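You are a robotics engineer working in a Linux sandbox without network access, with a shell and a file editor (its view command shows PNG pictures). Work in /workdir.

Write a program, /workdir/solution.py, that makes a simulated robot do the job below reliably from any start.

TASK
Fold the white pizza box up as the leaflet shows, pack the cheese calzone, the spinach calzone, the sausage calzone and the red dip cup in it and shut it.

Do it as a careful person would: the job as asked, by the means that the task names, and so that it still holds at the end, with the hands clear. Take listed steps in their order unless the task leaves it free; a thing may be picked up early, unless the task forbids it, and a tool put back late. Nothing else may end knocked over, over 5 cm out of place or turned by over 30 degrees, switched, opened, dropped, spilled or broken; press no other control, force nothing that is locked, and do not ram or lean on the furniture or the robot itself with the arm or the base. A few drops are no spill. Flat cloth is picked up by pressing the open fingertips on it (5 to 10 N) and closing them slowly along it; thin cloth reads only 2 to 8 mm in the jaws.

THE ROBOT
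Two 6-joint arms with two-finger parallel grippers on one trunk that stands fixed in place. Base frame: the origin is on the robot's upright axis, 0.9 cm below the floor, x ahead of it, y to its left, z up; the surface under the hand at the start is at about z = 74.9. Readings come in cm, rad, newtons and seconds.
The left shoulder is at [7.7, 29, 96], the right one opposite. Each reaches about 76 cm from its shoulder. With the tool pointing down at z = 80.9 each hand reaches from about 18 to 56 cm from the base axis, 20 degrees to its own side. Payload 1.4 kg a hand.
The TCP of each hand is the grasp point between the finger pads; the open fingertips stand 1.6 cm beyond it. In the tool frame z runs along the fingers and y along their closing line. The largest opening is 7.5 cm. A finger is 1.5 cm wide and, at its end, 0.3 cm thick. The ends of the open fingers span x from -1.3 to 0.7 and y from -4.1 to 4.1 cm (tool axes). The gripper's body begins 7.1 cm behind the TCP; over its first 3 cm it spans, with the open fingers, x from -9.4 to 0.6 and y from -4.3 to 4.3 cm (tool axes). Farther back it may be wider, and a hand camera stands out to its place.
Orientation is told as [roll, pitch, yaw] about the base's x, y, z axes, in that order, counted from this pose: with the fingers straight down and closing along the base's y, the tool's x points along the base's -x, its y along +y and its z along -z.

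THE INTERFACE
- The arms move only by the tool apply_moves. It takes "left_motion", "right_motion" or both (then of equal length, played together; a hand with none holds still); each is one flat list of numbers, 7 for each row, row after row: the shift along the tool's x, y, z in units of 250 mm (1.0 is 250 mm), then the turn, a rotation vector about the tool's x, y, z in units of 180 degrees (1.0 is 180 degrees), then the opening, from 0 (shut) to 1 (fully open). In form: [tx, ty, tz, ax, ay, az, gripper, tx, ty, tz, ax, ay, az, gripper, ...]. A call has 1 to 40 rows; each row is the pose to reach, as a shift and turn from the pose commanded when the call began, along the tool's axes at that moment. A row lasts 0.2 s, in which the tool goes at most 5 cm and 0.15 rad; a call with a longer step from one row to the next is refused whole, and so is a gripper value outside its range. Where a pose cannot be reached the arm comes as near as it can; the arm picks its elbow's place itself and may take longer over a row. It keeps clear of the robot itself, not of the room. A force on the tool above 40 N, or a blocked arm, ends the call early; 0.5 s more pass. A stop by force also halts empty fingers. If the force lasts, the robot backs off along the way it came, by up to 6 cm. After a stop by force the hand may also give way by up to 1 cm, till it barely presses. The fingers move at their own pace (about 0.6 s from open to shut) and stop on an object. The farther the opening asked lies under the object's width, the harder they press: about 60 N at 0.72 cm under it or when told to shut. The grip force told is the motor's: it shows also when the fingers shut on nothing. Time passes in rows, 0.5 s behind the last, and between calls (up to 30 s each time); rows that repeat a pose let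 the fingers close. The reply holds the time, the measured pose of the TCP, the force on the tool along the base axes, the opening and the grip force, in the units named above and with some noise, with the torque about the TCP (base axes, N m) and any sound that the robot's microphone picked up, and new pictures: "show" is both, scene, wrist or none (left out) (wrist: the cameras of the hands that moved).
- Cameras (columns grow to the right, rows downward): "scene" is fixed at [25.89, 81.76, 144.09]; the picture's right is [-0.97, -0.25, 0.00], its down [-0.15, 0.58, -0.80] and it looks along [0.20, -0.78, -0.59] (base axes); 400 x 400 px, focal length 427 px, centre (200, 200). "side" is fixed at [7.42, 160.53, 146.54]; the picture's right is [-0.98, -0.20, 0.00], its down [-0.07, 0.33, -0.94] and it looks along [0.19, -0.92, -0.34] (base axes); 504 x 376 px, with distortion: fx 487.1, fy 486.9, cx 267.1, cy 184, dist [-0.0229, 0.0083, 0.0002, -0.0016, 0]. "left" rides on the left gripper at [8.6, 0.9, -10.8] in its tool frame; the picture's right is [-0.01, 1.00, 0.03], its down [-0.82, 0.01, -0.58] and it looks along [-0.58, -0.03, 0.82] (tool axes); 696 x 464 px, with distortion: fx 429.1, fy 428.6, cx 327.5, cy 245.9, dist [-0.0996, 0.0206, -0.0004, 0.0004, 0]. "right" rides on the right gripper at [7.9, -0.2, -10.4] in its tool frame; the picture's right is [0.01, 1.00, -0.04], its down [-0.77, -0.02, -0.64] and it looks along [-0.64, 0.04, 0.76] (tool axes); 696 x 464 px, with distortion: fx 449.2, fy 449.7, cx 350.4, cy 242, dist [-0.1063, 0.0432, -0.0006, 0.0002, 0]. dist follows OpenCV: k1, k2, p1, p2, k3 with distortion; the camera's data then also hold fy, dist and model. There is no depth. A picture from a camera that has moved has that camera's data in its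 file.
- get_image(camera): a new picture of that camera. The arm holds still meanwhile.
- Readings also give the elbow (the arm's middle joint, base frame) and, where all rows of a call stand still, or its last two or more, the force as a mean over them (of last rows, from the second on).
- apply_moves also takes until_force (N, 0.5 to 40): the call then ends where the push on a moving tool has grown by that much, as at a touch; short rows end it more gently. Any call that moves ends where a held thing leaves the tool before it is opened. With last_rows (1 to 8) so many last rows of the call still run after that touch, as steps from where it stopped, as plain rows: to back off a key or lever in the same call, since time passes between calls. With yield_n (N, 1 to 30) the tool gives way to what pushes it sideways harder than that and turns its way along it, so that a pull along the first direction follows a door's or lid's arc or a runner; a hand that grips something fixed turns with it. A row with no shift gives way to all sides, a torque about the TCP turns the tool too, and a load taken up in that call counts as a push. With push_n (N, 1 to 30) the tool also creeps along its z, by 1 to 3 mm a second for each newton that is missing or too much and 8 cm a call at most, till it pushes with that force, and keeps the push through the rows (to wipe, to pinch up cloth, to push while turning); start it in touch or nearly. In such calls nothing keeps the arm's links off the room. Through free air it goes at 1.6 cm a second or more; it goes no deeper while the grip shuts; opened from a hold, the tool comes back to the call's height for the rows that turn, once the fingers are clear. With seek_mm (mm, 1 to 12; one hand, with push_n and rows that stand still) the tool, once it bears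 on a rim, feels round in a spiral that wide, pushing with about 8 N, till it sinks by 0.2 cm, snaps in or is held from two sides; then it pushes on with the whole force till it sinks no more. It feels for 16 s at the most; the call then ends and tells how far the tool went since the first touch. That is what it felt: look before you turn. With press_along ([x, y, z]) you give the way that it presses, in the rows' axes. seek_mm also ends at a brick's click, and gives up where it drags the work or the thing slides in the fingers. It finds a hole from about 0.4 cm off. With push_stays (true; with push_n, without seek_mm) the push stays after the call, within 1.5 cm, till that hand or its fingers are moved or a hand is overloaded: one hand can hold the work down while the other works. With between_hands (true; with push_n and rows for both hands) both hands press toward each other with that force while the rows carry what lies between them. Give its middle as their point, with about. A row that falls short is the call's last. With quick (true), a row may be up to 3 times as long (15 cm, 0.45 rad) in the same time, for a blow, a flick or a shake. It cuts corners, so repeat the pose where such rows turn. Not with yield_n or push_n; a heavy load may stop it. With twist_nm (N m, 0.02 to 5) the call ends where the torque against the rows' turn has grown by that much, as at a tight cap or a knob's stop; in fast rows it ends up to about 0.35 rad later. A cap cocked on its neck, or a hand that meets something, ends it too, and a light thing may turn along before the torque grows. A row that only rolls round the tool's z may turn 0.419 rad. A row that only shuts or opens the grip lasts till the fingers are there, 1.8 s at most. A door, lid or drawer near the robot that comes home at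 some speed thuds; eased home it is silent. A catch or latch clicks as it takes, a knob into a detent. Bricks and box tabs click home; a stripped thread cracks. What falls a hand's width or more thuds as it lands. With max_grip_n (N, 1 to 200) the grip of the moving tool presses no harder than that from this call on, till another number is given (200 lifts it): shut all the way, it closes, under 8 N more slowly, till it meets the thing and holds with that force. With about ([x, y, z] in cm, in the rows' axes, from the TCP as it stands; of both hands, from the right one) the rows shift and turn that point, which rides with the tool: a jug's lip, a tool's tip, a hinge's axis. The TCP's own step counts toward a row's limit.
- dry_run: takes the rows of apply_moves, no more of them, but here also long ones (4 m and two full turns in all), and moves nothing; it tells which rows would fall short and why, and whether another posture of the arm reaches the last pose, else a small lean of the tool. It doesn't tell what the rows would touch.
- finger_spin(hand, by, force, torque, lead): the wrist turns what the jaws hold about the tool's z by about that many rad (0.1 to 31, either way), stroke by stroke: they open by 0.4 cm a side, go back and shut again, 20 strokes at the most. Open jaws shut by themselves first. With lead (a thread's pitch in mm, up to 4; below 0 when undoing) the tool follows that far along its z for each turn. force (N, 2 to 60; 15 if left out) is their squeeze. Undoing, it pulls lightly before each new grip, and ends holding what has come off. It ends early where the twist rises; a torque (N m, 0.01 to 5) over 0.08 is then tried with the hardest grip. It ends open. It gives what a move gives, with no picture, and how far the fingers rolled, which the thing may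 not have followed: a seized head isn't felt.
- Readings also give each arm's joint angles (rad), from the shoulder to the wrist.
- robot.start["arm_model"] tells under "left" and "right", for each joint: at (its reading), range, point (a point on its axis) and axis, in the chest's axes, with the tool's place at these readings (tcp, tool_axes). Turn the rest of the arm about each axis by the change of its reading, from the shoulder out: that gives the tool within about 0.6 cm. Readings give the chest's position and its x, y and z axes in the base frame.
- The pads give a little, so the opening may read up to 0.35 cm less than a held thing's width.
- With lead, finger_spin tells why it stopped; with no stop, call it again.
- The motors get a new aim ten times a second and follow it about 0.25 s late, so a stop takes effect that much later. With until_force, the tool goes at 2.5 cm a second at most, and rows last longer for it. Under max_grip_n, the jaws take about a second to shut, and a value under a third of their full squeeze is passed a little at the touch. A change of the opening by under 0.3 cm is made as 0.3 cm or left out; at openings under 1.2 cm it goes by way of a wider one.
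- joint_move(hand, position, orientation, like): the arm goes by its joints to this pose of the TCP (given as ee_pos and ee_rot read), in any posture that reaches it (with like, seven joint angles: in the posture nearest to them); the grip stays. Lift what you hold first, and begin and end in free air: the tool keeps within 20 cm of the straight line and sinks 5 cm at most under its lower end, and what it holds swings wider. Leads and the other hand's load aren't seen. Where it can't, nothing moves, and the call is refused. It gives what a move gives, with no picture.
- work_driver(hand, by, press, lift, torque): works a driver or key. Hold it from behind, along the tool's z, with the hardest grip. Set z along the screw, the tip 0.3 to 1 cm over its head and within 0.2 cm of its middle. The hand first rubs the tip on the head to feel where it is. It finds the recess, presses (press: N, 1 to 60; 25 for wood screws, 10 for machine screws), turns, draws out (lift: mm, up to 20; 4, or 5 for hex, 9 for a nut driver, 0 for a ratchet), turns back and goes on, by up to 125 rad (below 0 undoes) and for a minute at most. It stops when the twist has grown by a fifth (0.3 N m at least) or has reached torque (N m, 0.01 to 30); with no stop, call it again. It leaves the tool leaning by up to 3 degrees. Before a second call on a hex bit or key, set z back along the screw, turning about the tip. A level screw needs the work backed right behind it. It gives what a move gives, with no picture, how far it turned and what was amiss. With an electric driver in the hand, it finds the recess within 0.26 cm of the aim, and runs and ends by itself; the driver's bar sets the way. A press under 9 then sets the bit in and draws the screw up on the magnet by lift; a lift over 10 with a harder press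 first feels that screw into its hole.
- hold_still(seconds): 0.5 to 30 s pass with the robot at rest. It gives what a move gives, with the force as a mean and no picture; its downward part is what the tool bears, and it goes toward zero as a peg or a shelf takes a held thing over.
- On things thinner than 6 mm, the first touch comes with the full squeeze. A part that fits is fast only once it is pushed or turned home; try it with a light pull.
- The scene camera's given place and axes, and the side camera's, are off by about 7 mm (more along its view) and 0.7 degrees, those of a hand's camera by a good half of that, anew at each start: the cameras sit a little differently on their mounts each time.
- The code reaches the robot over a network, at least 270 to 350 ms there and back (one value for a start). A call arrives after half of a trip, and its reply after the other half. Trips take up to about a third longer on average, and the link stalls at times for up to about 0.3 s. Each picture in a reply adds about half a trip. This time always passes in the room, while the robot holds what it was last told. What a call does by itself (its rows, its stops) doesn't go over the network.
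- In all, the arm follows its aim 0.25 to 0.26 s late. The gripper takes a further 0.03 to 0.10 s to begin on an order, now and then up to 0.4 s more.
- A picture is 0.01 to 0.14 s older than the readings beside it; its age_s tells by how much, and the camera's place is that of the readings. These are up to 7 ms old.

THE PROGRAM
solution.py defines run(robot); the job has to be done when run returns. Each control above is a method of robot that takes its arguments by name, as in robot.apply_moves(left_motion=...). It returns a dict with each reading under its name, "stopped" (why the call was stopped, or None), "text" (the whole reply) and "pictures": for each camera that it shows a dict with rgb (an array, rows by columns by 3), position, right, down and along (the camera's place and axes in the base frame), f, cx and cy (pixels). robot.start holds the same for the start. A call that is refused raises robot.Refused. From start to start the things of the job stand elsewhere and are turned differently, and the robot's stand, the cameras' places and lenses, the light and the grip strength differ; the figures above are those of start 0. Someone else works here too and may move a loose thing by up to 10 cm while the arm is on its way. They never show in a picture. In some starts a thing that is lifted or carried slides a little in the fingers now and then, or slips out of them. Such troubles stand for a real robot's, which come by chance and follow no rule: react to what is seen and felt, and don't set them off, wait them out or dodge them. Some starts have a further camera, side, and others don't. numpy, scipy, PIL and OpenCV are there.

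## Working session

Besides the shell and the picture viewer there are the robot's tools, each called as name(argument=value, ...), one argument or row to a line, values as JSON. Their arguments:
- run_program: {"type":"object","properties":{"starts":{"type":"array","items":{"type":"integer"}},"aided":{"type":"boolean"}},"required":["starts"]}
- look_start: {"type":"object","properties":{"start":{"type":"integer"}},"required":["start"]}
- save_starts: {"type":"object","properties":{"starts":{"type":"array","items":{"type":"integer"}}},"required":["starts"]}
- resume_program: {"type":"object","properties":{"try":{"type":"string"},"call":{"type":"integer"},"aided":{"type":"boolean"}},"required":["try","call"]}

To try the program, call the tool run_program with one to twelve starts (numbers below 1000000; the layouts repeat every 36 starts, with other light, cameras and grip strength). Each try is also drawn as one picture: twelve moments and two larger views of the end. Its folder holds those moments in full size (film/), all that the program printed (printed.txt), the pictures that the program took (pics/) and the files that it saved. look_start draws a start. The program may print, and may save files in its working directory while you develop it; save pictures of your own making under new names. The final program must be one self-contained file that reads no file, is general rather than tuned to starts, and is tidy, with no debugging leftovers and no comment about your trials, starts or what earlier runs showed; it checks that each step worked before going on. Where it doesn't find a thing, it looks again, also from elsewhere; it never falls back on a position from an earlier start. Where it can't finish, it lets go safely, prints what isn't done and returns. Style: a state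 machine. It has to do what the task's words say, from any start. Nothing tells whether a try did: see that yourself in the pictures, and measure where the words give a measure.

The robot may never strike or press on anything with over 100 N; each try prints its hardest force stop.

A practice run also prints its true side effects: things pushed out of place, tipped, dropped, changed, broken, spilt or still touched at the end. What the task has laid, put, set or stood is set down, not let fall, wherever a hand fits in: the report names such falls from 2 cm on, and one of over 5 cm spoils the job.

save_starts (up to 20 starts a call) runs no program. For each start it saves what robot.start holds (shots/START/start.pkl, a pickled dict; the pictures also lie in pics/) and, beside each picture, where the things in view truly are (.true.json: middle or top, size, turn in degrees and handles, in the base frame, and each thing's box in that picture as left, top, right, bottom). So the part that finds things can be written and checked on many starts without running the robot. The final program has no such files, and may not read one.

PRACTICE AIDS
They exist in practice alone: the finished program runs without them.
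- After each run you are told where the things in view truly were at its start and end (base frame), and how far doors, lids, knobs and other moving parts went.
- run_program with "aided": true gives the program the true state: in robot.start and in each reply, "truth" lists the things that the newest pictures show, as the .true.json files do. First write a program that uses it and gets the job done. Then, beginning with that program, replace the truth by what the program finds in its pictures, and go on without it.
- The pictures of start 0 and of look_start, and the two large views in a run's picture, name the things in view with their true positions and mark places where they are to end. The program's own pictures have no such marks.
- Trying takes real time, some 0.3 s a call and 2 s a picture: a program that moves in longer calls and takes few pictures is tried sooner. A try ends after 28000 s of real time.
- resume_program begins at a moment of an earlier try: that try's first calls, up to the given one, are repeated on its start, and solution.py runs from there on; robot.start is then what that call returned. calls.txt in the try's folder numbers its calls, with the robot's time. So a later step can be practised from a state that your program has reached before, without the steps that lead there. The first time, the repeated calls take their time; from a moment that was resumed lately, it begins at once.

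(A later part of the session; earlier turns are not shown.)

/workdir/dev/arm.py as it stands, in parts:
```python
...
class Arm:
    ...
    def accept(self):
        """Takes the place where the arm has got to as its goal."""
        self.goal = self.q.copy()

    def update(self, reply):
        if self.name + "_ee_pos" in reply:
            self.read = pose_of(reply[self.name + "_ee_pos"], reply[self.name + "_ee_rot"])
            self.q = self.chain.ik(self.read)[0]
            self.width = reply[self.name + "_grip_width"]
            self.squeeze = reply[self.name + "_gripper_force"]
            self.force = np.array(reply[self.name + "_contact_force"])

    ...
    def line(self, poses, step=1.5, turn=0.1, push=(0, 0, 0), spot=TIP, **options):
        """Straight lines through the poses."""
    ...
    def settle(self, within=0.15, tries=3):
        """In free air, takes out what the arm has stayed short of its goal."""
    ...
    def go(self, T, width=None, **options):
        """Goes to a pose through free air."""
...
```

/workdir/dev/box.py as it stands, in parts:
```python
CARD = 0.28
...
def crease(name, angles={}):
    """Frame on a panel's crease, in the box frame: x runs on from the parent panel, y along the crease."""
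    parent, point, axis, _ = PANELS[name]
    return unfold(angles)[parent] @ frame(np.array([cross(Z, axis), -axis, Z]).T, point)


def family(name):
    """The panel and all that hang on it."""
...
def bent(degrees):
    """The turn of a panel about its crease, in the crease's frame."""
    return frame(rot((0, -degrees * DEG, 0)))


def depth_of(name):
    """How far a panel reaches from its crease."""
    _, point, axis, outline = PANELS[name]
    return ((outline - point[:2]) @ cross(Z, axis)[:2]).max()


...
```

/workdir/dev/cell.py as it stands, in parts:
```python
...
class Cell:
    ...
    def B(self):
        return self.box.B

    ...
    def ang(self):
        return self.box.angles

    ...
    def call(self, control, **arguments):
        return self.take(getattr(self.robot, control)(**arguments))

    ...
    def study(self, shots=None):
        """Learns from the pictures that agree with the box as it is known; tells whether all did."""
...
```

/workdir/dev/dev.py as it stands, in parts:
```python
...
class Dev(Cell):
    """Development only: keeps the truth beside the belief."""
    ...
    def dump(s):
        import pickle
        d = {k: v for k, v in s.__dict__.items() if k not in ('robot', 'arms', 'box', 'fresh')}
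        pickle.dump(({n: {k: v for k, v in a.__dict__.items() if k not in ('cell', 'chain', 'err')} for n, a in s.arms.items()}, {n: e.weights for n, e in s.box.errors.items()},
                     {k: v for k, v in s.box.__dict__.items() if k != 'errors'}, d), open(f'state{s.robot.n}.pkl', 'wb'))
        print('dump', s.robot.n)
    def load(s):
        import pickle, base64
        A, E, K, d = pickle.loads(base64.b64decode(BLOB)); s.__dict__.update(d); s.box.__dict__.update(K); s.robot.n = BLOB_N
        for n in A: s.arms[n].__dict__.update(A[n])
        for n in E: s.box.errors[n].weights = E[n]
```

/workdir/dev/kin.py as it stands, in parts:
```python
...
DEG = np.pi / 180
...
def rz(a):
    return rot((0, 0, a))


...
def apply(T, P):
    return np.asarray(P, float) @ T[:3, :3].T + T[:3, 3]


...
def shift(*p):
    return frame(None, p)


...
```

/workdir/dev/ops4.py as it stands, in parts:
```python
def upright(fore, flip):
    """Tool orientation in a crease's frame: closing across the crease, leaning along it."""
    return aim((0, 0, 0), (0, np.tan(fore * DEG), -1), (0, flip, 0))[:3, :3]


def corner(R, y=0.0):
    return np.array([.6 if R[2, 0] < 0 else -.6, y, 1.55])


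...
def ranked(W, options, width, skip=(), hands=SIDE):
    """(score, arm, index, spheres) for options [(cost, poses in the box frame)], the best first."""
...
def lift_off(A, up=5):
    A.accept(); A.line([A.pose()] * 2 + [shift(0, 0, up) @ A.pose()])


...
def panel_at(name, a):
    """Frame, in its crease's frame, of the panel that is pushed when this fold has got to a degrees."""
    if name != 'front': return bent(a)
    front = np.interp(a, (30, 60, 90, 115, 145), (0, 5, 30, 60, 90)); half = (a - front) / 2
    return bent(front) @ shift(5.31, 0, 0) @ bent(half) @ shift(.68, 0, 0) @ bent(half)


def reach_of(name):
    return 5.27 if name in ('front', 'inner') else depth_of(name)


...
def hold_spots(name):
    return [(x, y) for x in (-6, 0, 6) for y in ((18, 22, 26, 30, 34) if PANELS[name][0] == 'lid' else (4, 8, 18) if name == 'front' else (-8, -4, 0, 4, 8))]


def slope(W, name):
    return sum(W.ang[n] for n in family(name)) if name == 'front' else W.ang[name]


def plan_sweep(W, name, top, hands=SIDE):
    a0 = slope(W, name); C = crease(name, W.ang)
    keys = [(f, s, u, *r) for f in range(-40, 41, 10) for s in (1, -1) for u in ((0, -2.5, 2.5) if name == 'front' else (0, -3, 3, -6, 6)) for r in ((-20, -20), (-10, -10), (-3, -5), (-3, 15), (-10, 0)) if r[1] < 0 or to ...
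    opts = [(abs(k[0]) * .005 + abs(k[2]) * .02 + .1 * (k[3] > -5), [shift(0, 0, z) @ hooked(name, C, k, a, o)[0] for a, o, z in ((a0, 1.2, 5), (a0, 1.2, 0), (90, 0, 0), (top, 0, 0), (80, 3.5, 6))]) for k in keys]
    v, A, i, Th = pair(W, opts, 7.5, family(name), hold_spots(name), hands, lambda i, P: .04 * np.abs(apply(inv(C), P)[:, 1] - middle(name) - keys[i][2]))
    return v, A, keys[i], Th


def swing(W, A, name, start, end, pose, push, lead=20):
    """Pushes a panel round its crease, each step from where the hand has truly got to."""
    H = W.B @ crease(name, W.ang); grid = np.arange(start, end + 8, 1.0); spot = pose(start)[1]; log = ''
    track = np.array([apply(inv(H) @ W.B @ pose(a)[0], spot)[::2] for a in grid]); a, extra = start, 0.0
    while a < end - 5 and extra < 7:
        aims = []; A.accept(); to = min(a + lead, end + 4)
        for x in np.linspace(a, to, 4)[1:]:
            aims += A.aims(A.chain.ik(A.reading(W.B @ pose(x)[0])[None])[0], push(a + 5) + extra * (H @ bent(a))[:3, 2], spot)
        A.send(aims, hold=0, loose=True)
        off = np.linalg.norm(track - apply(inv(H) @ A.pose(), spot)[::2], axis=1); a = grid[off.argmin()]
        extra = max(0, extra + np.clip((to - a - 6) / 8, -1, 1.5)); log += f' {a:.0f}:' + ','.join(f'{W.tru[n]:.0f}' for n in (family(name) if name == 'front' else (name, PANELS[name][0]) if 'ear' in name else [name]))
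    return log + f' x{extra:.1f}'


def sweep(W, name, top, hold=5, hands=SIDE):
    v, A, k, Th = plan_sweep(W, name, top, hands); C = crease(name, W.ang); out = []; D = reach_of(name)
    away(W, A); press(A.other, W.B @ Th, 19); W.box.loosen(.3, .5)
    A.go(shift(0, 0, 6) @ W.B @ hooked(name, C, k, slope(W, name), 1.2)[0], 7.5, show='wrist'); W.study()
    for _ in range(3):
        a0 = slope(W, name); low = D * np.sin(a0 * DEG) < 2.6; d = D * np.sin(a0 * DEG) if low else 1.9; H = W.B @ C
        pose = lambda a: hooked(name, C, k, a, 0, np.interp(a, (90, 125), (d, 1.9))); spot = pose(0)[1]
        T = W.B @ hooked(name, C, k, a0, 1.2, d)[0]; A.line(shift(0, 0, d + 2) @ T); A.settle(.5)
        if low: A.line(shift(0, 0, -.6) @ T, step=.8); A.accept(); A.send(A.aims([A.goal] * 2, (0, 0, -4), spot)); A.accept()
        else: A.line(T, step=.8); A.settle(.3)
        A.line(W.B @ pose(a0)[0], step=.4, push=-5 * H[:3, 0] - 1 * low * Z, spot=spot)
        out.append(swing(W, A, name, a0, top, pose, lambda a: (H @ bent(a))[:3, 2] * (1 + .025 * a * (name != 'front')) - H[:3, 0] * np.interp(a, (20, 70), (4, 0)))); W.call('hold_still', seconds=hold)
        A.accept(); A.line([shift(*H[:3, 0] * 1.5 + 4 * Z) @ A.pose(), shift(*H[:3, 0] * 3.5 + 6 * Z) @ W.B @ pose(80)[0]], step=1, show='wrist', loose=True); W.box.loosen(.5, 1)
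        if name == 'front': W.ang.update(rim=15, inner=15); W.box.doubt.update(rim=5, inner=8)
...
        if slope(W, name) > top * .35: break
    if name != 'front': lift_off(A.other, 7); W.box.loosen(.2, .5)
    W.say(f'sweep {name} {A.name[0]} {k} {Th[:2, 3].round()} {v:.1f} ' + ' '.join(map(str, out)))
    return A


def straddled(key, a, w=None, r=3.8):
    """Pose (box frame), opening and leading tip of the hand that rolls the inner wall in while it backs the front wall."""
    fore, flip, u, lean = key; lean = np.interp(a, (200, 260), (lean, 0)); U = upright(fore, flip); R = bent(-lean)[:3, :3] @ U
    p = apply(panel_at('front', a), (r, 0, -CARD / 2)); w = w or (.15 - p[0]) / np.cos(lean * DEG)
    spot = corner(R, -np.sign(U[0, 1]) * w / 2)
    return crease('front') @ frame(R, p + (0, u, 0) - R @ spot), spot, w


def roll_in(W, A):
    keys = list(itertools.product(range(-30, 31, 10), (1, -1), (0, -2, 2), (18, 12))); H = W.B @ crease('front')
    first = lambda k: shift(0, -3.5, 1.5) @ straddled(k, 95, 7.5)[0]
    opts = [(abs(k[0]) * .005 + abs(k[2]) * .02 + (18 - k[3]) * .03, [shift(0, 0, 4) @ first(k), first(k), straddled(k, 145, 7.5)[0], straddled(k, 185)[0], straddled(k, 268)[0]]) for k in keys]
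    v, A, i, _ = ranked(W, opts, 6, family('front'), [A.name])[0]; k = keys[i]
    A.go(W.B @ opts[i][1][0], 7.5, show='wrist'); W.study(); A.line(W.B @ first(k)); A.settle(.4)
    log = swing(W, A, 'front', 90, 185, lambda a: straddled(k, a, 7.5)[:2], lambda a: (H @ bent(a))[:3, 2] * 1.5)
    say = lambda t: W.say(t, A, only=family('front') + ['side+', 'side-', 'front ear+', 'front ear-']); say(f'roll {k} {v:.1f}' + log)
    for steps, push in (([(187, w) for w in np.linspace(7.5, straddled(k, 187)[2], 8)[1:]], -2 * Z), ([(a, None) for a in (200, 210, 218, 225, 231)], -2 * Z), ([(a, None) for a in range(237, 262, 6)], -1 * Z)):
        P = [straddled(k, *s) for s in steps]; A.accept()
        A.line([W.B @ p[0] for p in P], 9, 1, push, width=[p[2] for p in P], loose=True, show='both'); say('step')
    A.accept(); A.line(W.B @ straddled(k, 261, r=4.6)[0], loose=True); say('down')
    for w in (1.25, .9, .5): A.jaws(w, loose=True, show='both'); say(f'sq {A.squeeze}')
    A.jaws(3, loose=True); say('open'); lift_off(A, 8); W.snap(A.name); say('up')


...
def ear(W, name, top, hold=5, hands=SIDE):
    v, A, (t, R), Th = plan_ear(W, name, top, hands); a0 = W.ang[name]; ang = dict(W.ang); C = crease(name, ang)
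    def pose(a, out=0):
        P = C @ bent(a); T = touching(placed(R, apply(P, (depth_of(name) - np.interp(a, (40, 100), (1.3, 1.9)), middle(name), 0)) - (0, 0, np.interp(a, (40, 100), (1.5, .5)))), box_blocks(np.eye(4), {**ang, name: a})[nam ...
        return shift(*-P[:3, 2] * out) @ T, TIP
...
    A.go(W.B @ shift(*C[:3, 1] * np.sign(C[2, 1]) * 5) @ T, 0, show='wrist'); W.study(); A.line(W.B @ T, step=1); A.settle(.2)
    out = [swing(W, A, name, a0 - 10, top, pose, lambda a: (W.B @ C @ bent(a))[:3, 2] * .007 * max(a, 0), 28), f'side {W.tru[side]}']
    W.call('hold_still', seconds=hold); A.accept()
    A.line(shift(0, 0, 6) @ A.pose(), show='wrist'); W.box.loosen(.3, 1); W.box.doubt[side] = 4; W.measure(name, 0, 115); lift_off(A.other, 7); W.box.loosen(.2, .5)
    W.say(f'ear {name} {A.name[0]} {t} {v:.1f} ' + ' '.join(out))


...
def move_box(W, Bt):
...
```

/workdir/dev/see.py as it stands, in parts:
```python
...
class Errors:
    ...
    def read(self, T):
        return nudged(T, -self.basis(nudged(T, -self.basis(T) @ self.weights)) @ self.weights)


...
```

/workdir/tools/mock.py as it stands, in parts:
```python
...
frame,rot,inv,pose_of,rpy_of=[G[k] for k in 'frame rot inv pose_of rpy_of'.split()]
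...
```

```bash
cd /workdir && python3 - <<'E'
s=open('dev/ops4.py').read()
s=s.replace("""    front = np.interp(a, (30, 60, 90, 115, 145), (0, 5, 30, 60, 90)); half = (a - front) / 2
    return bent(front) @ shift(5.31, 0, 0) @ bent(half) @ shift(.68, 0, 0) @ bent(half)""","""    front = np.interp(a, (60, 85, 160), (0, 10, 88))
    return bent(front) @ shift(5.31, 0, 0) @ bent(a - front)""")
s=s.replace("return 5.27 if name in ('front', 'inner') else depth_of(name)","return 5.9 if name in ('front', 'rim') else depth_of(name)")
s=s.replace("(4, 8, 18) if name == 'front'","(4, 8, 18) if name == 'rim'").replace("return sum(W.ang[n] for n in family(name)) if name == 'front' else","return W.ang['rim'] + .89 * W.ang['inner'] if name == 'rim' else")
s=s.replace("for u in ((0, -2.5, 2.5) if name == 'front'","for u in ((0, -2.5, 2.5) if name == 'rim'")
s=s.replace("(family(name) if name == 'front' else","(family('front') if name in ('front', 'rim') else")
s=s.replace("(1 + .025 * a * (name != 'front')) - H[:3, 0] * np.interp(a, (20, 70), (4, 0))","(1 + .02 * a) * (name != 'rim') - H[:3, 0] * np.interp(a, (20, 70), (5, 2) if name == 'rim' else (4, 0))")
s=s.replace("        if name == 'front': W.ang.update(rim=15, inner=15); W.box.doubt.update(rim=5, inner=8)\n","        if name == 'rim': W.box.doubt.update(front=3)\n")
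s=s.replace("if name != 'front': lift_off","if name != 'rim': lift_off")
s=s.replace("log += f' {a:.0f}:' +","log += f' {a:.0f}' + (f'/{off.min():.1f}' if off.min() > .5 else '') + ':' +")
a=s.index("def straddled("); b=s.index("    say = lambda t:")
s=s[:a]+'''def straddled(key, a, w=None, r=4.2):
    """Pose (box frame), opening and leading tip of the hand that rolls the inner wall in while it backs the front wall."""
    fore, flip, u, lean = key; lean = np.interp(a, (70, 130, 200, 260), (10, lean, lean, 0)); U = upright(fore, flip); R = bent(-lean)[:3, :3] @ U
    p = apply(panel_at('front', a), (r, 0, -CARD / 2)) if a > 90 else apply(panel_at('front', a), (5.9, 0, -CARD / 2)) - (5.9 - r) * Z
    p = p + np.interp(a, (180, 270), (0, .6)) * (Z - X); w = w or (.25 - p[0]) / np.cos(lean * DEG)
    spot = corner(R, -np.sign(U[0, 1]) * w / 2)
    return crease('front') @ frame(R, p + (np.interp(a, (150, 190), (.35, 0)), u, 0) - R @ spot), spot, w


def roll_in(W, A):
    keys = list(itertools.product(range(-30, 31, 10), (1, -1), (0, -2, 2), (18, 12))); H = W.B @ crease('front'); a0 = slope(W, 'rim')
    first = lambda k: shift(0, -1.5, 0) @ straddled(k, a0, 7.5)[0]
    opts = [(abs(k[0]) * .005 + abs(k[2]) * .02 + (18 - k[3]) * .03, [shift(0, 0, 4) @ first(k), first(k), straddled(k, 145, 7.5)[0], straddled(k, 185)[0], straddled(k, 268)[0]]) for k in keys]
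    v, A, i, _ = ranked(W, opts, 6, family('front'), [A.name])[0]; k = keys[i]
    A.go(W.B @ opts[i][1][0], 7.5, show='wrist'); W.study(); A.line(W.B @ first(k)); A.settle(.4)
    log = swing(W, A, 'front', a0, 185, lambda a: straddled(k, a, 7.5)[:2], lambda a: (H @ bent(a))[:3, 2] * 1.5)
'''+s[b:]
s=s.replace("""    W.call('hold_still', seconds=hold); A.accept()
    A.line(shift(0, 0, 6) @ A.pose(), show='wrist')""","""    W.call('hold_still', seconds=hold); A.accept(); back = [W.B @ pose(a)[0] for a in np.linspace(top, top * .55 - 15, 7)]; A.line(back)
    A.line(shift(0, 0, 6) @ back[-1], show='wrist')""")
open('dev/ops4.py','w').write(s)
E
cat > dev/e12.py <<'E'
def tries(W, f, *a, **k):
    for _ in range(3):
        try:
            if f(W, *a, **k): return
        except Fault as e:
            print(str(e)[:100])
            if str(e).startswith('no'): raise
            for A in W.arms.values(): lift_off(A)


def main(robot):
    W = Dev(robot); W.load()
    move_box(W, frame(rz(177 * DEG), (40.5, 15, W.B[2, 3])))
    tries(W, pinch, 'inner')
    for name in ('front ear+', 'front ear-', 'back ear+', 'back ear-'):
        ear(W, name, 124, 1)
    W.dump()
    A = sweep(W, 'rim', 85, 1)
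    W.dump()
    roll_in(W, A)
    W.dump()
E
./blob 039 90; ./mk kin cam box solid see arm cell dev blob ops4 e12; python3 tools/mock.py 039:90 | cut -c1-90
```

```text
[97] move l ('side+', 0, -1, 0) 1.0 w0.0 [40.5 15. ] side+=80 side-=80(75) | 37.5 17.5 -17
[106] pinch inner l (0, 1, 0, 46) 0.5 i[-1.8  0.  -0.1] w4.970000000000001 g10 o-0.7 4.65 
[121] ear front ear+ l 0 1.0  18:-1,80 46:-1,80 74:-1,80 101:-1,80 128:-1,80 x0.0 side 79.
[136] ear front ear- l 15 0.9  18:-1,80 46:-1,80 74:-1,80 102:-1,80 128:-1,80 x0.0 side 80
[151] ear back ear+ l 0 0.8  18:-1,80 46:-1,80 74:-1,80 102:-1,80 128:-1,80 x0.0 side 79.8
[166] ear back ear- r 30 0.7  18:-1,80 46:-1,80 74:-1,80 102:-1,80 128:-1,80 x0.0 side 80.
dump 166
[180] sweep rim l (0, 1, 0, -20, -20) [ 0. 19.] 1.0  40:0,-0,0 60:0,-0,0 80:0,-0,0 x0.0 re
dump 180
[187] roll (-20, 1, 0, 18) 0.9 103:0,-0,0 123:0,-0,0 143:0,-0,0 163:0,-0,0 183:0,-0,0 x0.0
[188] step front=0 fe+=-1 fe-=-1 rim=-0 side+=80 side-=80 | l [-0.5 -8.9  4.5] F[0. 0. 0.]
[189] step front=0 fe+=-1 fe-=-1 rim=-0 side+=80 side-=80 | l [-0.4 -9.4  2.4] F[0. 0. 0.]
[190] step front=0 fe+=-1 fe-=-1 rim=-0 side+=80 side-=80 | l [ -0.5 -10.2   1.9] F[0. 0. 
[191] down front=0 fe+=-1 fe-=-1 rim=-0 side+=80 side-=80 | l [ -0.6 -10.2   1.6] F[0. 0. 
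[192] sq 10.0 front=0 fe+=-1 fe-=-1 rim=-0 side+=80 side-=80 | l [ -0.6 -10.2   1.6] F[0. 
[193] sq 10.0 front=0 fe+=-1 fe-=-1 rim=-0 side+=80 side-=80 | l [ -0.6 -10.2   1.6] F[0. 
[194] sq 10.0 front=0 fe+=-1 fe-=-1 rim=-0 side+=80 side-=80 | l [ -0.6 -10.2   1.6] F[0. 
[195] open front=0 fe+=-1 fe-=-1 rim=-0 side+=80 side-=80 | l [ -0.6 -10.2   1.6] F[0. 0. 
[197] up front=0 fe+=-1 fe-=-1 rim=-0 side+=80 side-=80 | l [ -0.6 -10.2   9.6] F[0. 0. 0.
dump 197
calls 197 cpu 3.6
```

```bash
cd /workdir && ls && wc -l dev/*.py && cat mk && cat dev/ops4.py
```

```text
__pycache__
blob
dev
lp
mk
pics
runs
shots
solution.py
start0
tmp
tools
    200 dev/arm.py
    219 dev/arm0.py
      2 dev/blob.py
     96 dev/box.py
      8 dev/calib.py
     66 dev/cam.py
    112 dev/cell.py
     62 dev/cell0.py
     35 dev/dev.py
     22 dev/e1.py
     29 dev/e10.py
     19 dev/e11.py
     21 dev/e12.py
     24 dev/e2.py
     26 dev/e3.py
     24 dev/e4.py
     19 dev/e5.py
     22 dev/e6.py
     13 dev/e7.py
     29 dev/e8.py
     25 dev/e9.py
     40 dev/exp_cal.py
    167 dev/kin.py
     33 dev/log.py
     48 dev/ops0.py
    104 dev/ops1.py
    173 dev/ops2.py
    201 dev/ops3.py
    253 dev/ops4.py
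     36 dev/pin0.py
    295 dev/see.py
     94 dev/see0.py
     70 dev/solid.py
   2587 total
#!/bin/bash
cd /workdir; out=""; for f in "$@"; do cat dev/$f.py; echo; echo; done > solution.py; cat dev/log.py >> solution.py; python3 -m py_compile solution.py
def upright(fore, flip):
    """Tool orientation in a crease's frame: closing across the crease, leaning along it."""
    return aim((0, 0, 0), (0, np.tan(fore * DEG), -1), (0, flip, 0))[:3, :3]


def corner(R, y=0.0):
    return np.array([.6 if R[2, 0] < 0 else -.6, y, 1.55])


def placed(R, place, y=0.0):
    return frame(R, place - R @ corner(R, y))


STANCES = [(t, rot(rz(a * DEG) @ Y * t * DEG) @ rz(s * DEG) @ DOWN)
           for t in (0, 15, 30, 42) for a in range(0, 360, 45 if t else 360) for s in range(0, 360, 45)]
SHUT = hand_spheres(0)[:2 * len(FINGER)]


def overhang(R, way):
    """How far the shut fingers stand out in this level direction beyond their tip."""
    P = SHUT[:, :3] @ R.T
    up, ahead = P[:, 2] - P[:, 2].min(), P @ way + SHUT[:, 3]
    return ahead[up < 4].max() - ahead[up < .4].max()


def touching(T, block, away, S=SHUT):
    """The tool pose moved away until its fingers just touch the block."""
    s = np.arange(-.5, 7, .05)
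    hit = np.nonzero(Blocks([block]).gap(np.c_[apply(T, S[:, :3]), S[:, 3]] + s[:, None, None] * np.r_[away, 0]) < 0)[0]
    return shift(*away * (s[hit[-1]] if len(hit) else 0)) @ T


def ranked(W, options, width, skip=(), hands=SIDE):
    """(score, arm, index, spheres) for options [(cost, poses in the box frame)], the best first."""
    P = W.B @ np.array([o[1] for o in options]); cost = np.array([o[0] for o in options]); out = []
    blocks = Blocks(W.fixed() + [b for n, b in box_blocks(W.B, W.ang).items() if n not in skip])
    for h in hands:
        A = W.arms[h]; Q, room = A.chain.ik(P); room = np.where(np.abs(np.diff(Q, axis=1)).max((1, 2), initial=0) < 2, room.min(1), -1)
        I = np.nonzero((room > .06) & (room / .35 > cost))[0]
        if not len(I): continue
        S = arm_spheres(A.chain, Q[I], width)[:, :, BULK].reshape(len(I), -1, 4)
        v = np.min([room[I] / .35, (blocks.gap(S) - 1) / 2, ((S[..., 2] - S[..., 3]).min(1) - W.table - .4) / 1.2], 0).clip(max=1) - cost[I]
        out += [(a, A, i, s) for a, i, s in zip(v, I, S) if a > 0]
    return sorted(out, key=lambda o: -o[0])


def pair(W, options, width, skip, spots, hands=SIDE, cost=lambda i, P: 0):
    """Best worker option together with a stance for the other hand on one of the spots."""
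    holds = [(t * .004, [placed(R, np.r_[p, z]) for z in (CARD / 2, 6)]) for p in spots for t, R in STANCES]
    lists = {}; best = (0,)
    for v, A, i, S in ranked(W, options, width, skip, hands)[:120]:
        if v <= best[0] + .02: break
        if A.name not in lists:
            found = ranked(W, holds, 0, (), [A.other.name])
            lists[A.name] = [np.array([f[k] for f in found]) for k in (0, 2)] + [np.array([f[3][:BULK.sum()][22::2] for f in found])]
        u, J, H = lists[A.name]; m = u > best[0]
        if not m.any(): continue
        t = np.minimum(np.minimum(v, u[m]), (gap_between(H[m], S) - 2.5) / 3) - cost(i, np.array([holds[j][1][0][:3, 3] for j in J[m]])); j = (t + .001 * np.minimum(gap_between(H[m], S[::5]), 20)).argmax()
        if min(v, t[j]) > best[0]: best = (min(v, t[j]), A, i, holds[J[m][j]][1][0])
    if not best[0]: raise Fault('no pair')
    return best


def away(W, A):
    if A.q[0] * SIDE[A.name] < 0.2: W.park(A)


def press(A, T, F, w=0):
    A.go(shift(0, 0, 3) @ T, w); A.line([shift(0, 0, 1) @ T, T, shift(0, 0, -.4) @ T], step=.8)
    A.accept(); A.send(A.aims([A.goal] * 3, (0, 0, -F)))


def lift_off(A, up=5):
    A.accept(); A.line([A.pose()] * 2 + [shift(0, 0, up) @ A.pose()])


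def middle(name):
    """Where the middle of a panel lies along its crease."""
    o = PANELS[name][3]; y = apply(inv(crease(name)), np.c_[o, np.zeros(len(o))])[:, 1]
    return (y.min() + y.max()) / 2 + (1.5 * np.sign(y.sum()) if 'wing' in name else 0)


def pinched(name, fore, flip, u, w, x, t, z=CARD / 2):
    U = upright(fore, flip); R = rot((0, -t * DEG, 0)) @ U; spot = corner(R, -np.sign(U[0, 1]) * (w / 2 + .1))
    return frame(R, (x, u + middle(name), z) - R @ spot), spot


def plan_pinch(W, name, roll=46, lean=3.0, hands=SIDE):
    C = crease(name, W.ang); D = depth_of(name) - (.28 if name == 'inner' else 0); w = 7.5; inside = w + .1 - D - .55
    keys = list(itertools.product(range(-40, 41, 10), (1, -1), (0, -2.5, 2.5) if name == 'inner' else (0, -3, 3, -6, 6) if 'side' in name else (0, -4, 4), (roll, roll - 10)))
    opts = [(abs(k[0]) * .005 + abs(k[2]) * .015 + (roll - k[3]) * .03, [C @ pinched(name, *k[:3], w, -inside, -lean, 6)[0]] + [C @ pinched(name, *k[:3], D, 0, t)[0] for t in (-lean, k[3] / 2, k[3])]) for k in keys]
    try: v, A, i, _ = ranked(W, opts, 6, family(name), hands)[0]
    except IndexError: raise Fault('no pinch')
    return v, A, keys[i]


def pinch(W, name, F=13, roll=46, lean=3.0, hands=SIDE):
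    C = crease(name, W.ang); D = depth_of(name) - (.28 if name == 'inner' else 0); w = 7.5; inside = w + .1 - D - .55
    pose = lambda *a: pinched(name, *a)
    v, A, key = plan_pinch(W, name, roll, lean, hands); k, roll = key[:3], key[3]; away(W, A.other)
    A.go(W.B @ C @ pose(*k, 7.5, -2, -lean, 7)[0], 7.5, show='both'); W.study(); H = W.B @ C
    T, spot = pose(*k, w, -inside, -lean)
    A.line(H @ shift(0, 0, 2) @ T, width=w); A.settle(.2)
    A.line([H @ shift(0, 0, 1) @ T, H @ T, H @ shift(0, 0, -.25) @ T], step=.8)
    A.accept(); A.send(A.aims([A.goal] * 2, (0, 0, -5), spot * [1, -.1, 1]))
    i0 = apply(inv(H) @ A.pose(), spot)
    A.send([A.cmd] * 8, np.linspace(7.5, D - .3, 9)[1:], loose=True); A.accept(); A.send(A.aims([A.goal] * 3, (0, 0, -F), spot * [1, .5, 1])); w1 = f'{A.width} g{A.squeeze:.0f} o{apply(inv(H) @ A.pose(), TIP)[0] + A.width / 2 - D:.1f}'
    spot = pose(*k, A.width, 0, 0)[1]; T0 = A.pose(); c = apply(T0, spot); ts = np.linspace(0, roll, 15)[1:]
    A.line([hinge(c, -H[:3, 1], t * DEG) @ T0 for t in ts], push=(0, 0, -F), spot=spot, width=[D - .3 - .32 * (t > 5) for t in ts], loose=True); peak = W.tru[name]; w2 = A.width
    A.accept(); A.line([shift(0, 0, 1.2) @ A.pose()] * 2, width=7.5)
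    A.line([shift(0, 0, 3) @ A.pose(), H @ pose(*k, 7.5, -2, 0, 7)[0]], show='both'); W.box.loosen(.5, 1)
    if name == 'inner': W.box.doubt['rim'] = 4
    W.measure(name, 0, 35)
    W.say(f'pinch {name} {A.name[0]} {key} {v:.1f} i{i0.round(1)} w{w1} {w2} peak {peak}')
    return W.ang[name] > 8


def panel_at(name, a):
    """Frame, in its crease's frame, of the panel that is pushed when this fold has got to a degrees."""
    if name != 'front': return bent(a)
    front = np.interp(a, (60, 85, 160), (0, 10, 88))
    return bent(front) @ shift(5.31, 0, 0) @ bent(a - front)


def reach_of(name):
    return 5.9 if name in ('front', 'rim') else depth_of(name)


def hooked(name, C, key, a, out=0.0, depth=1.7):
    """Pose (box frame) of the open hand whose outer finger bears on the panel at this angle, and that finger's tip."""
    fore, flip, u, r0, r1 = key; D = reach_of(name); roll = np.interp(a, (30, 100), (r0, r1))
    U = upright(fore, flip); R = bent(roll)[:3, :3] @ U; spot = corner(R, np.sign(U[0, 1]) * 3.75)
    if a < 90 + roll:
        p = apply(panel_at(name, a), (D, 0, -CARD / 2)); p = p - bent(roll)[:3, 2] * min(depth, p[2])
    else:
        p = apply(panel_at(name, a), (D - depth, 0, -CARD / 2 - .15 * np.sin((a - 90 - roll) * DEG)))
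    return C @ frame(R, p + (out, u + middle(name), 0) - R @ spot), spot


def hold_spots(name):
    return [(x, y) for x in (-6, 0, 6) for y in ((18, 22, 26, 30, 34) if PANELS[name][0] == 'lid' else (4, 8, 18) if name == 'rim' else (-8, -4, 0, 4, 8))]


def slope(W, name):
    return W.ang['rim'] + .89 * W.ang['inner'] if name == 'rim' else W.ang[name]


def plan_sweep(W, name, top, hands=SIDE):
    a0 = slope(W, name); C = crease(name, W.ang)
    keys = [(f, s, u, *r) for f in range(-40, 41, 10) for s in (1, -1) for u in ((0, -2.5, 2.5) if name == 'rim' else (0, -3, 3, -6, 6)) for r in ((-20, -20), (-10, -10), (-3, -5), (-3, 15), (-10, 0)) if r[1] < 0 or top < 155]
    opts = [(abs(k[0]) * .005 + abs(k[2]) * .02 + .1 * (k[3] > -5), [shift(0, 0, z) @ hooked(name, C, k, a, o)[0] for a, o, z in ((a0, 1.2, 5), (a0, 1.2, 0), (90, 0, 0), (top, 0, 0), (80, 3.5, 6))]) for k in keys]
    v, A, i, Th = pair(W, opts, 7.5, family(name), hold_spots(name), hands, lambda i, P: .04 * np.abs(apply(inv(C), P)[:, 1] - middle(name) - keys[i][2]))
    return v, A, keys[i], Th


def swing(W, A, name, start, end, pose, push, lead=20):
    """Pushes a panel round its crease, each step from where the hand has truly got to."""
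    H = W.B @ crease(name, W.ang); grid = np.arange(start, end + 8, 1.0); spot = pose(start)[1]; log = ''
    track = np.array([apply(inv(H) @ W.B @ pose(a)[0], spot)[::2] for a in grid]); a, extra = start, 0.0
    while a < end - 5 and extra < 7:
        aims = []; A.accept(); to = min(a + lead, end + 4)
        for x in np.linspace(a, to, 4)[1:]:
            aims += A.aims(A.chain.ik(A.reading(W.B @ pose(x)[0])[None])[0], push(a + 5) + extra * (H @ bent(a))[:3, 2], spot)
        A.send(aims, hold=0, loose=True)
        off = np.linalg.norm(track - apply(inv(H) @ A.pose(), spot)[::2], axis=1); a = grid[off.argmin()]
        extra = max(0, extra + np.clip((to - a - 6) / 8, -1, 1.5)); log += f' {a:.0f}' + (f'/{off.min():.1f}' if off.min() > .5 else '') + ':' + ','.join(f'{W.tru[n]:.0f}' for n in (family('front') if name in ('front', 'rim') else (name, PANELS[name][0]) if 'ear' in name else [name]))
    return log + f' x{extra:.1f}'


def sweep(W, name, top, hold=5, hands=SIDE):
    v, A, k, Th = plan_sweep(W, name, top, hands); C = crease(name, W.ang); out = []; D = reach_of(name)
    away(W, A); press(A.other, W.B @ Th, 19); W.box.loosen(.3, .5)
    A.go(shift(0, 0, 6) @ W.B @ hooked(name, C, k, slope(W, name), 1.2)[0], 7.5, show='wrist'); W.study()
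    for _ in range(3):
        a0 = slope(W, name); low = D * np.sin(a0 * DEG) < 2.6; d = D * np.sin(a0 * DEG) if low else 1.9; H = W.B @ C
        pose = lambda a: hooked(name, C, k, a, 0, np.interp(a, (90, 125), (d, 1.9))); spot = pose(0)[1]
        T = W.B @ hooked(name, C, k, a0, 1.2, d)[0]; A.line(shift(0, 0, d + 2) @ T); A.settle(.5)
        if low: A.line(shift(0, 0, -.6) @ T, step=.8); A.accept(); A.send(A.aims([A.goal] * 2, (0, 0, -4), spot)); A.accept()
        else: A.line(T, step=.8); A.settle(.3)
        A.line(W.B @ pose(a0)[0], step=.4, push=-5 * H[:3, 0] - 1 * low * Z, spot=spot)
        out.append(swing(W, A, name, a0, top, pose, lambda a: (H @ bent(a))[:3, 2] * (1 + .02 * a) * (name != 'rim') - H[:3, 0] * np.interp(a, (20, 70), (5, 2) if name == 'rim' else (4, 0)))); W.call('hold_still', seconds=hold)
        A.accept(); A.line([shift(*H[:3, 0] * 1.5 + 4 * Z) @ A.pose(), shift(*H[:3, 0] * 3.5 + 6 * Z) @ W.B @ pose(80)[0]], step=1, show='wrist', loose=True); W.box.loosen(.5, 1)
        if name == 'rim': W.box.doubt.update(front=3)
        out.append(f'rest {W.measure(name, 0, 115):.0f};')
        if slope(W, name) > top * .35: break
    if name != 'rim': lift_off(A.other, 7); W.box.loosen(.2, .5)
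    W.say(f'sweep {name} {A.name[0]} {k} {Th[:2, 3].round()} {v:.1f} ' + ' '.join(map(str, out)))
    return A


def straddled(key, a, w=None, r=4.2):
    """Pose (box frame), opening and leading tip of the hand that rolls the inner wall in while it backs the front wall."""
    fore, flip, u, lean = key; lean = np.interp(a, (70, 130, 200, 260), (10, lean, lean, 0)); U = upright(fore, flip); R = bent(-lean)[:3, :3] @ U
    p = apply(panel_at('front', a), (r, 0, -CARD / 2)) if a > 90 else apply(panel_at('front', a), (5.9, 0, -CARD / 2)) - (5.9 - r) * Z
    p = p + np.interp(a, (180, 270), (0, .6)) * (Z - X); w = w or (.25 - p[0]) / np.cos(lean * DEG)
    spot = corner(R, -np.sign(U[0, 1]) * w / 2)
    return crease('front') @ frame(R, p + (np.interp(a, (150, 190), (.35, 0)), u, 0) - R @ spot), spot, w


def roll_in(W, A):
    keys = list(itertools.product(range(-30, 31, 10), (1, -1), (0, -2, 2), (18, 12))); H = W.B @ crease('front'); a0 = slope(W, 'rim')
    first = lambda k: shift(0, -1.5, 0) @ straddled(k, a0, 7.5)[0]
    opts = [(abs(k[0]) * .005 + abs(k[2]) * .02 + (18 - k[3]) * .03, [shift(0, 0, 4) @ first(k), first(k), straddled(k, 145, 7.5)[0], straddled(k, 185)[0], straddled(k, 268)[0]]) for k in keys]
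    v, A, i, _ = ranked(W, opts, 6, family('front'), [A.name])[0]; k = keys[i]
    A.go(W.B @ opts[i][1][0], 7.5, show='wrist'); W.study(); A.line(W.B @ first(k)); A.settle(.4)
    log = swing(W, A, 'front', a0, 185, lambda a: straddled(k, a, 7.5)[:2], lambda a: (H @ bent(a))[:3, 2] * 1.5)
    say = lambda t: W.say(t, A, only=family('front') + ['side+', 'side-', 'front ear+', 'front ear-']); say(f'roll {k} {v:.1f}' + log)
    for steps, push in (([(187, w) for w in np.linspace(7.5, straddled(k, 187)[2], 8)[1:]], -2 * Z), ([(a, None) for a in (200, 210, 218, 225, 231)], -2 * Z), ([(a, None) for a in range(237, 262, 6)], -1 * Z)):
        P = [straddled(k, *s) for s in steps]; A.accept()
        A.line([W.B @ p[0] for p in P], 9, 1, push, width=[p[2] for p in P], loose=True, show='both'); say('step')
    A.accept(); A.line(W.B @ straddled(k, 261, r=4.6)[0], loose=True); say('down')
    for w in (1.25, .9, .5): A.jaws(w, loose=True, show='both'); say(f'sq {A.squeeze}')
    A.jaws(3, loose=True); say('open'); lift_off(A, 8); W.snap(A.name); say('up')


def plan_ear(W, name, top, hands=SIDE):
    a0 = W.ang[name]; C = crease(name, W.ang); u = middle(name); D = depth_of(name)
    first, last = C[:3, 2], (C @ bent(top))[:3, 2]
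    keys = [(t, R) for t, R in STANCES if overhang(R, last) < 1.5 and overhang(R, first) < 2.2]
    tips = [apply(C @ bent(a), (D - 1.7, u, -o)) + (0, 0, z) for a, o, z in ((a0, 2.5, 5), (a0, 2.5, -1), (45, .5, -1), (90, .5, 0), (top, .5, 0), (70, .5, 5))]
    opts = [(t * .004 + .2 * overhang(R, last) + .03 * sum(overhang(R, (C @ bent(a))[:3, 2]) for a in (0, 50, 100)), [placed(R, p - first * overhang(R, first) * (k < 2)) for k, p in enumerate(tips)]) for t, R in keys]
    on = [(x, y) for x in (-6, 0, 6) for y in (-8, 0, 8, 18, 26) if np.hypot(*((x, y) - tips[4][:2])) > 7]
    v, A, i, Th = pair(W, opts, 0, family(PANELS[name][0]), on, hands)
    return v, A, keys[i], Th


def ear(W, name, top, hold=5, hands=SIDE):
    v, A, (t, R), Th = plan_ear(W, name, top, hands); a0 = W.ang[name]; ang = dict(W.ang); C = crease(name, ang)
    def pose(a, out=0):
        P = C @ bent(a); T = touching(placed(R, apply(P, (depth_of(name) - np.interp(a, (40, 100), (1.3, 1.9)), middle(name), 0)) - (0, 0, np.interp(a, (40, 100), (1.5, .5)))), box_blocks(np.eye(4), {**ang, name: a})[name], -P[:3, 2])
        return shift(*-P[:3, 2] * out) @ T, TIP
    away(W, A); press(A.other, W.B @ Th, 19); W.box.loosen(.3, .5); side = PANELS[name][0]; T = pose(a0, 1.3)[0]
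    A.go(W.B @ shift(*C[:3, 1] * np.sign(C[2, 1]) * 5) @ T, 0, show='wrist'); W.study(); A.line(W.B @ T, step=1); A.settle(.2)
    out = [swing(W, A, name, a0 - 10, top, pose, lambda a: (W.B @ C @ bent(a))[:3, 2] * .007 * max(a, 0), 28), f'side {W.tru[side]}']
    W.call('hold_still', seconds=hold); A.accept(); back = [W.B @ pose(a)[0] for a in np.linspace(top, top * .55 - 15, 7)]; A.line(back)
    A.line(shift(0, 0, 6) @ back[-1], show='wrist'); W.box.loosen(.3, 1); W.box.doubt[side] = 4; W.measure(name, 0, 115); lift_off(A.other, 7); W.box.loosen(.2, .5)
    W.say(f'ear {name} {A.name[0]} {t} {v:.1f} ' + ' '.join(out))


def gripped(W, name, fore, flip, u):
    U = upright(fore, flip)
    return crease(name, W.ang) @ placed(U, np.array([-.34 * (name == 'front'), u + middle(name), depth_of(name) - 2.8]))


def move_box(W, Bt):
    walls = [n for n in ('side+', 'side-') if W.ang[n] > 55] + ['front'] * int(W.ang['inner'] > 80); M = inv(W.B) @ Bt
    keys = list(itertools.product(walls, range(-40, 41, 10), (1, -1), (0, -3, 3)))
    opts = [(abs(k[1]) * .005 + abs(k[3]) * .02, [shift(0, 0, z) @ between(np.eye(4), M, t) @ gripped(W, *k) for t, z in ((0, 6), (0, 0), (.5, 0), (1, 0), (1, 6))]) for k in keys]
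    v, A, i, _ = ranked(W, opts, 4, PANELS)[0]; T = gripped(W, *keys[i]); W.park(A.other)
    A.go(W.B @ shift(0, 0, 6) @ T, 5, show='wrist'); W.study(); A.line(W.B @ T, step=1); A.settle(.4); A.jaws(0); w = A.width
    A.line([shift(0, 0, .7) @ between(W.B, Bt, t) @ T for t in np.linspace(0, 1, 6)] + [Bt @ T], step=1, turn=.04)
    W.box.B = Bt; W.box.loosen(1.5, 4); A.jaws(4); A.line(shift(0, 0, 7) @ A.pose(), show='both'); W.study()
    W.say(f'move {A.name[0]} {keys[i]} {v:.1f} w{w} {W.B[:2, 3].round(1)}')
```

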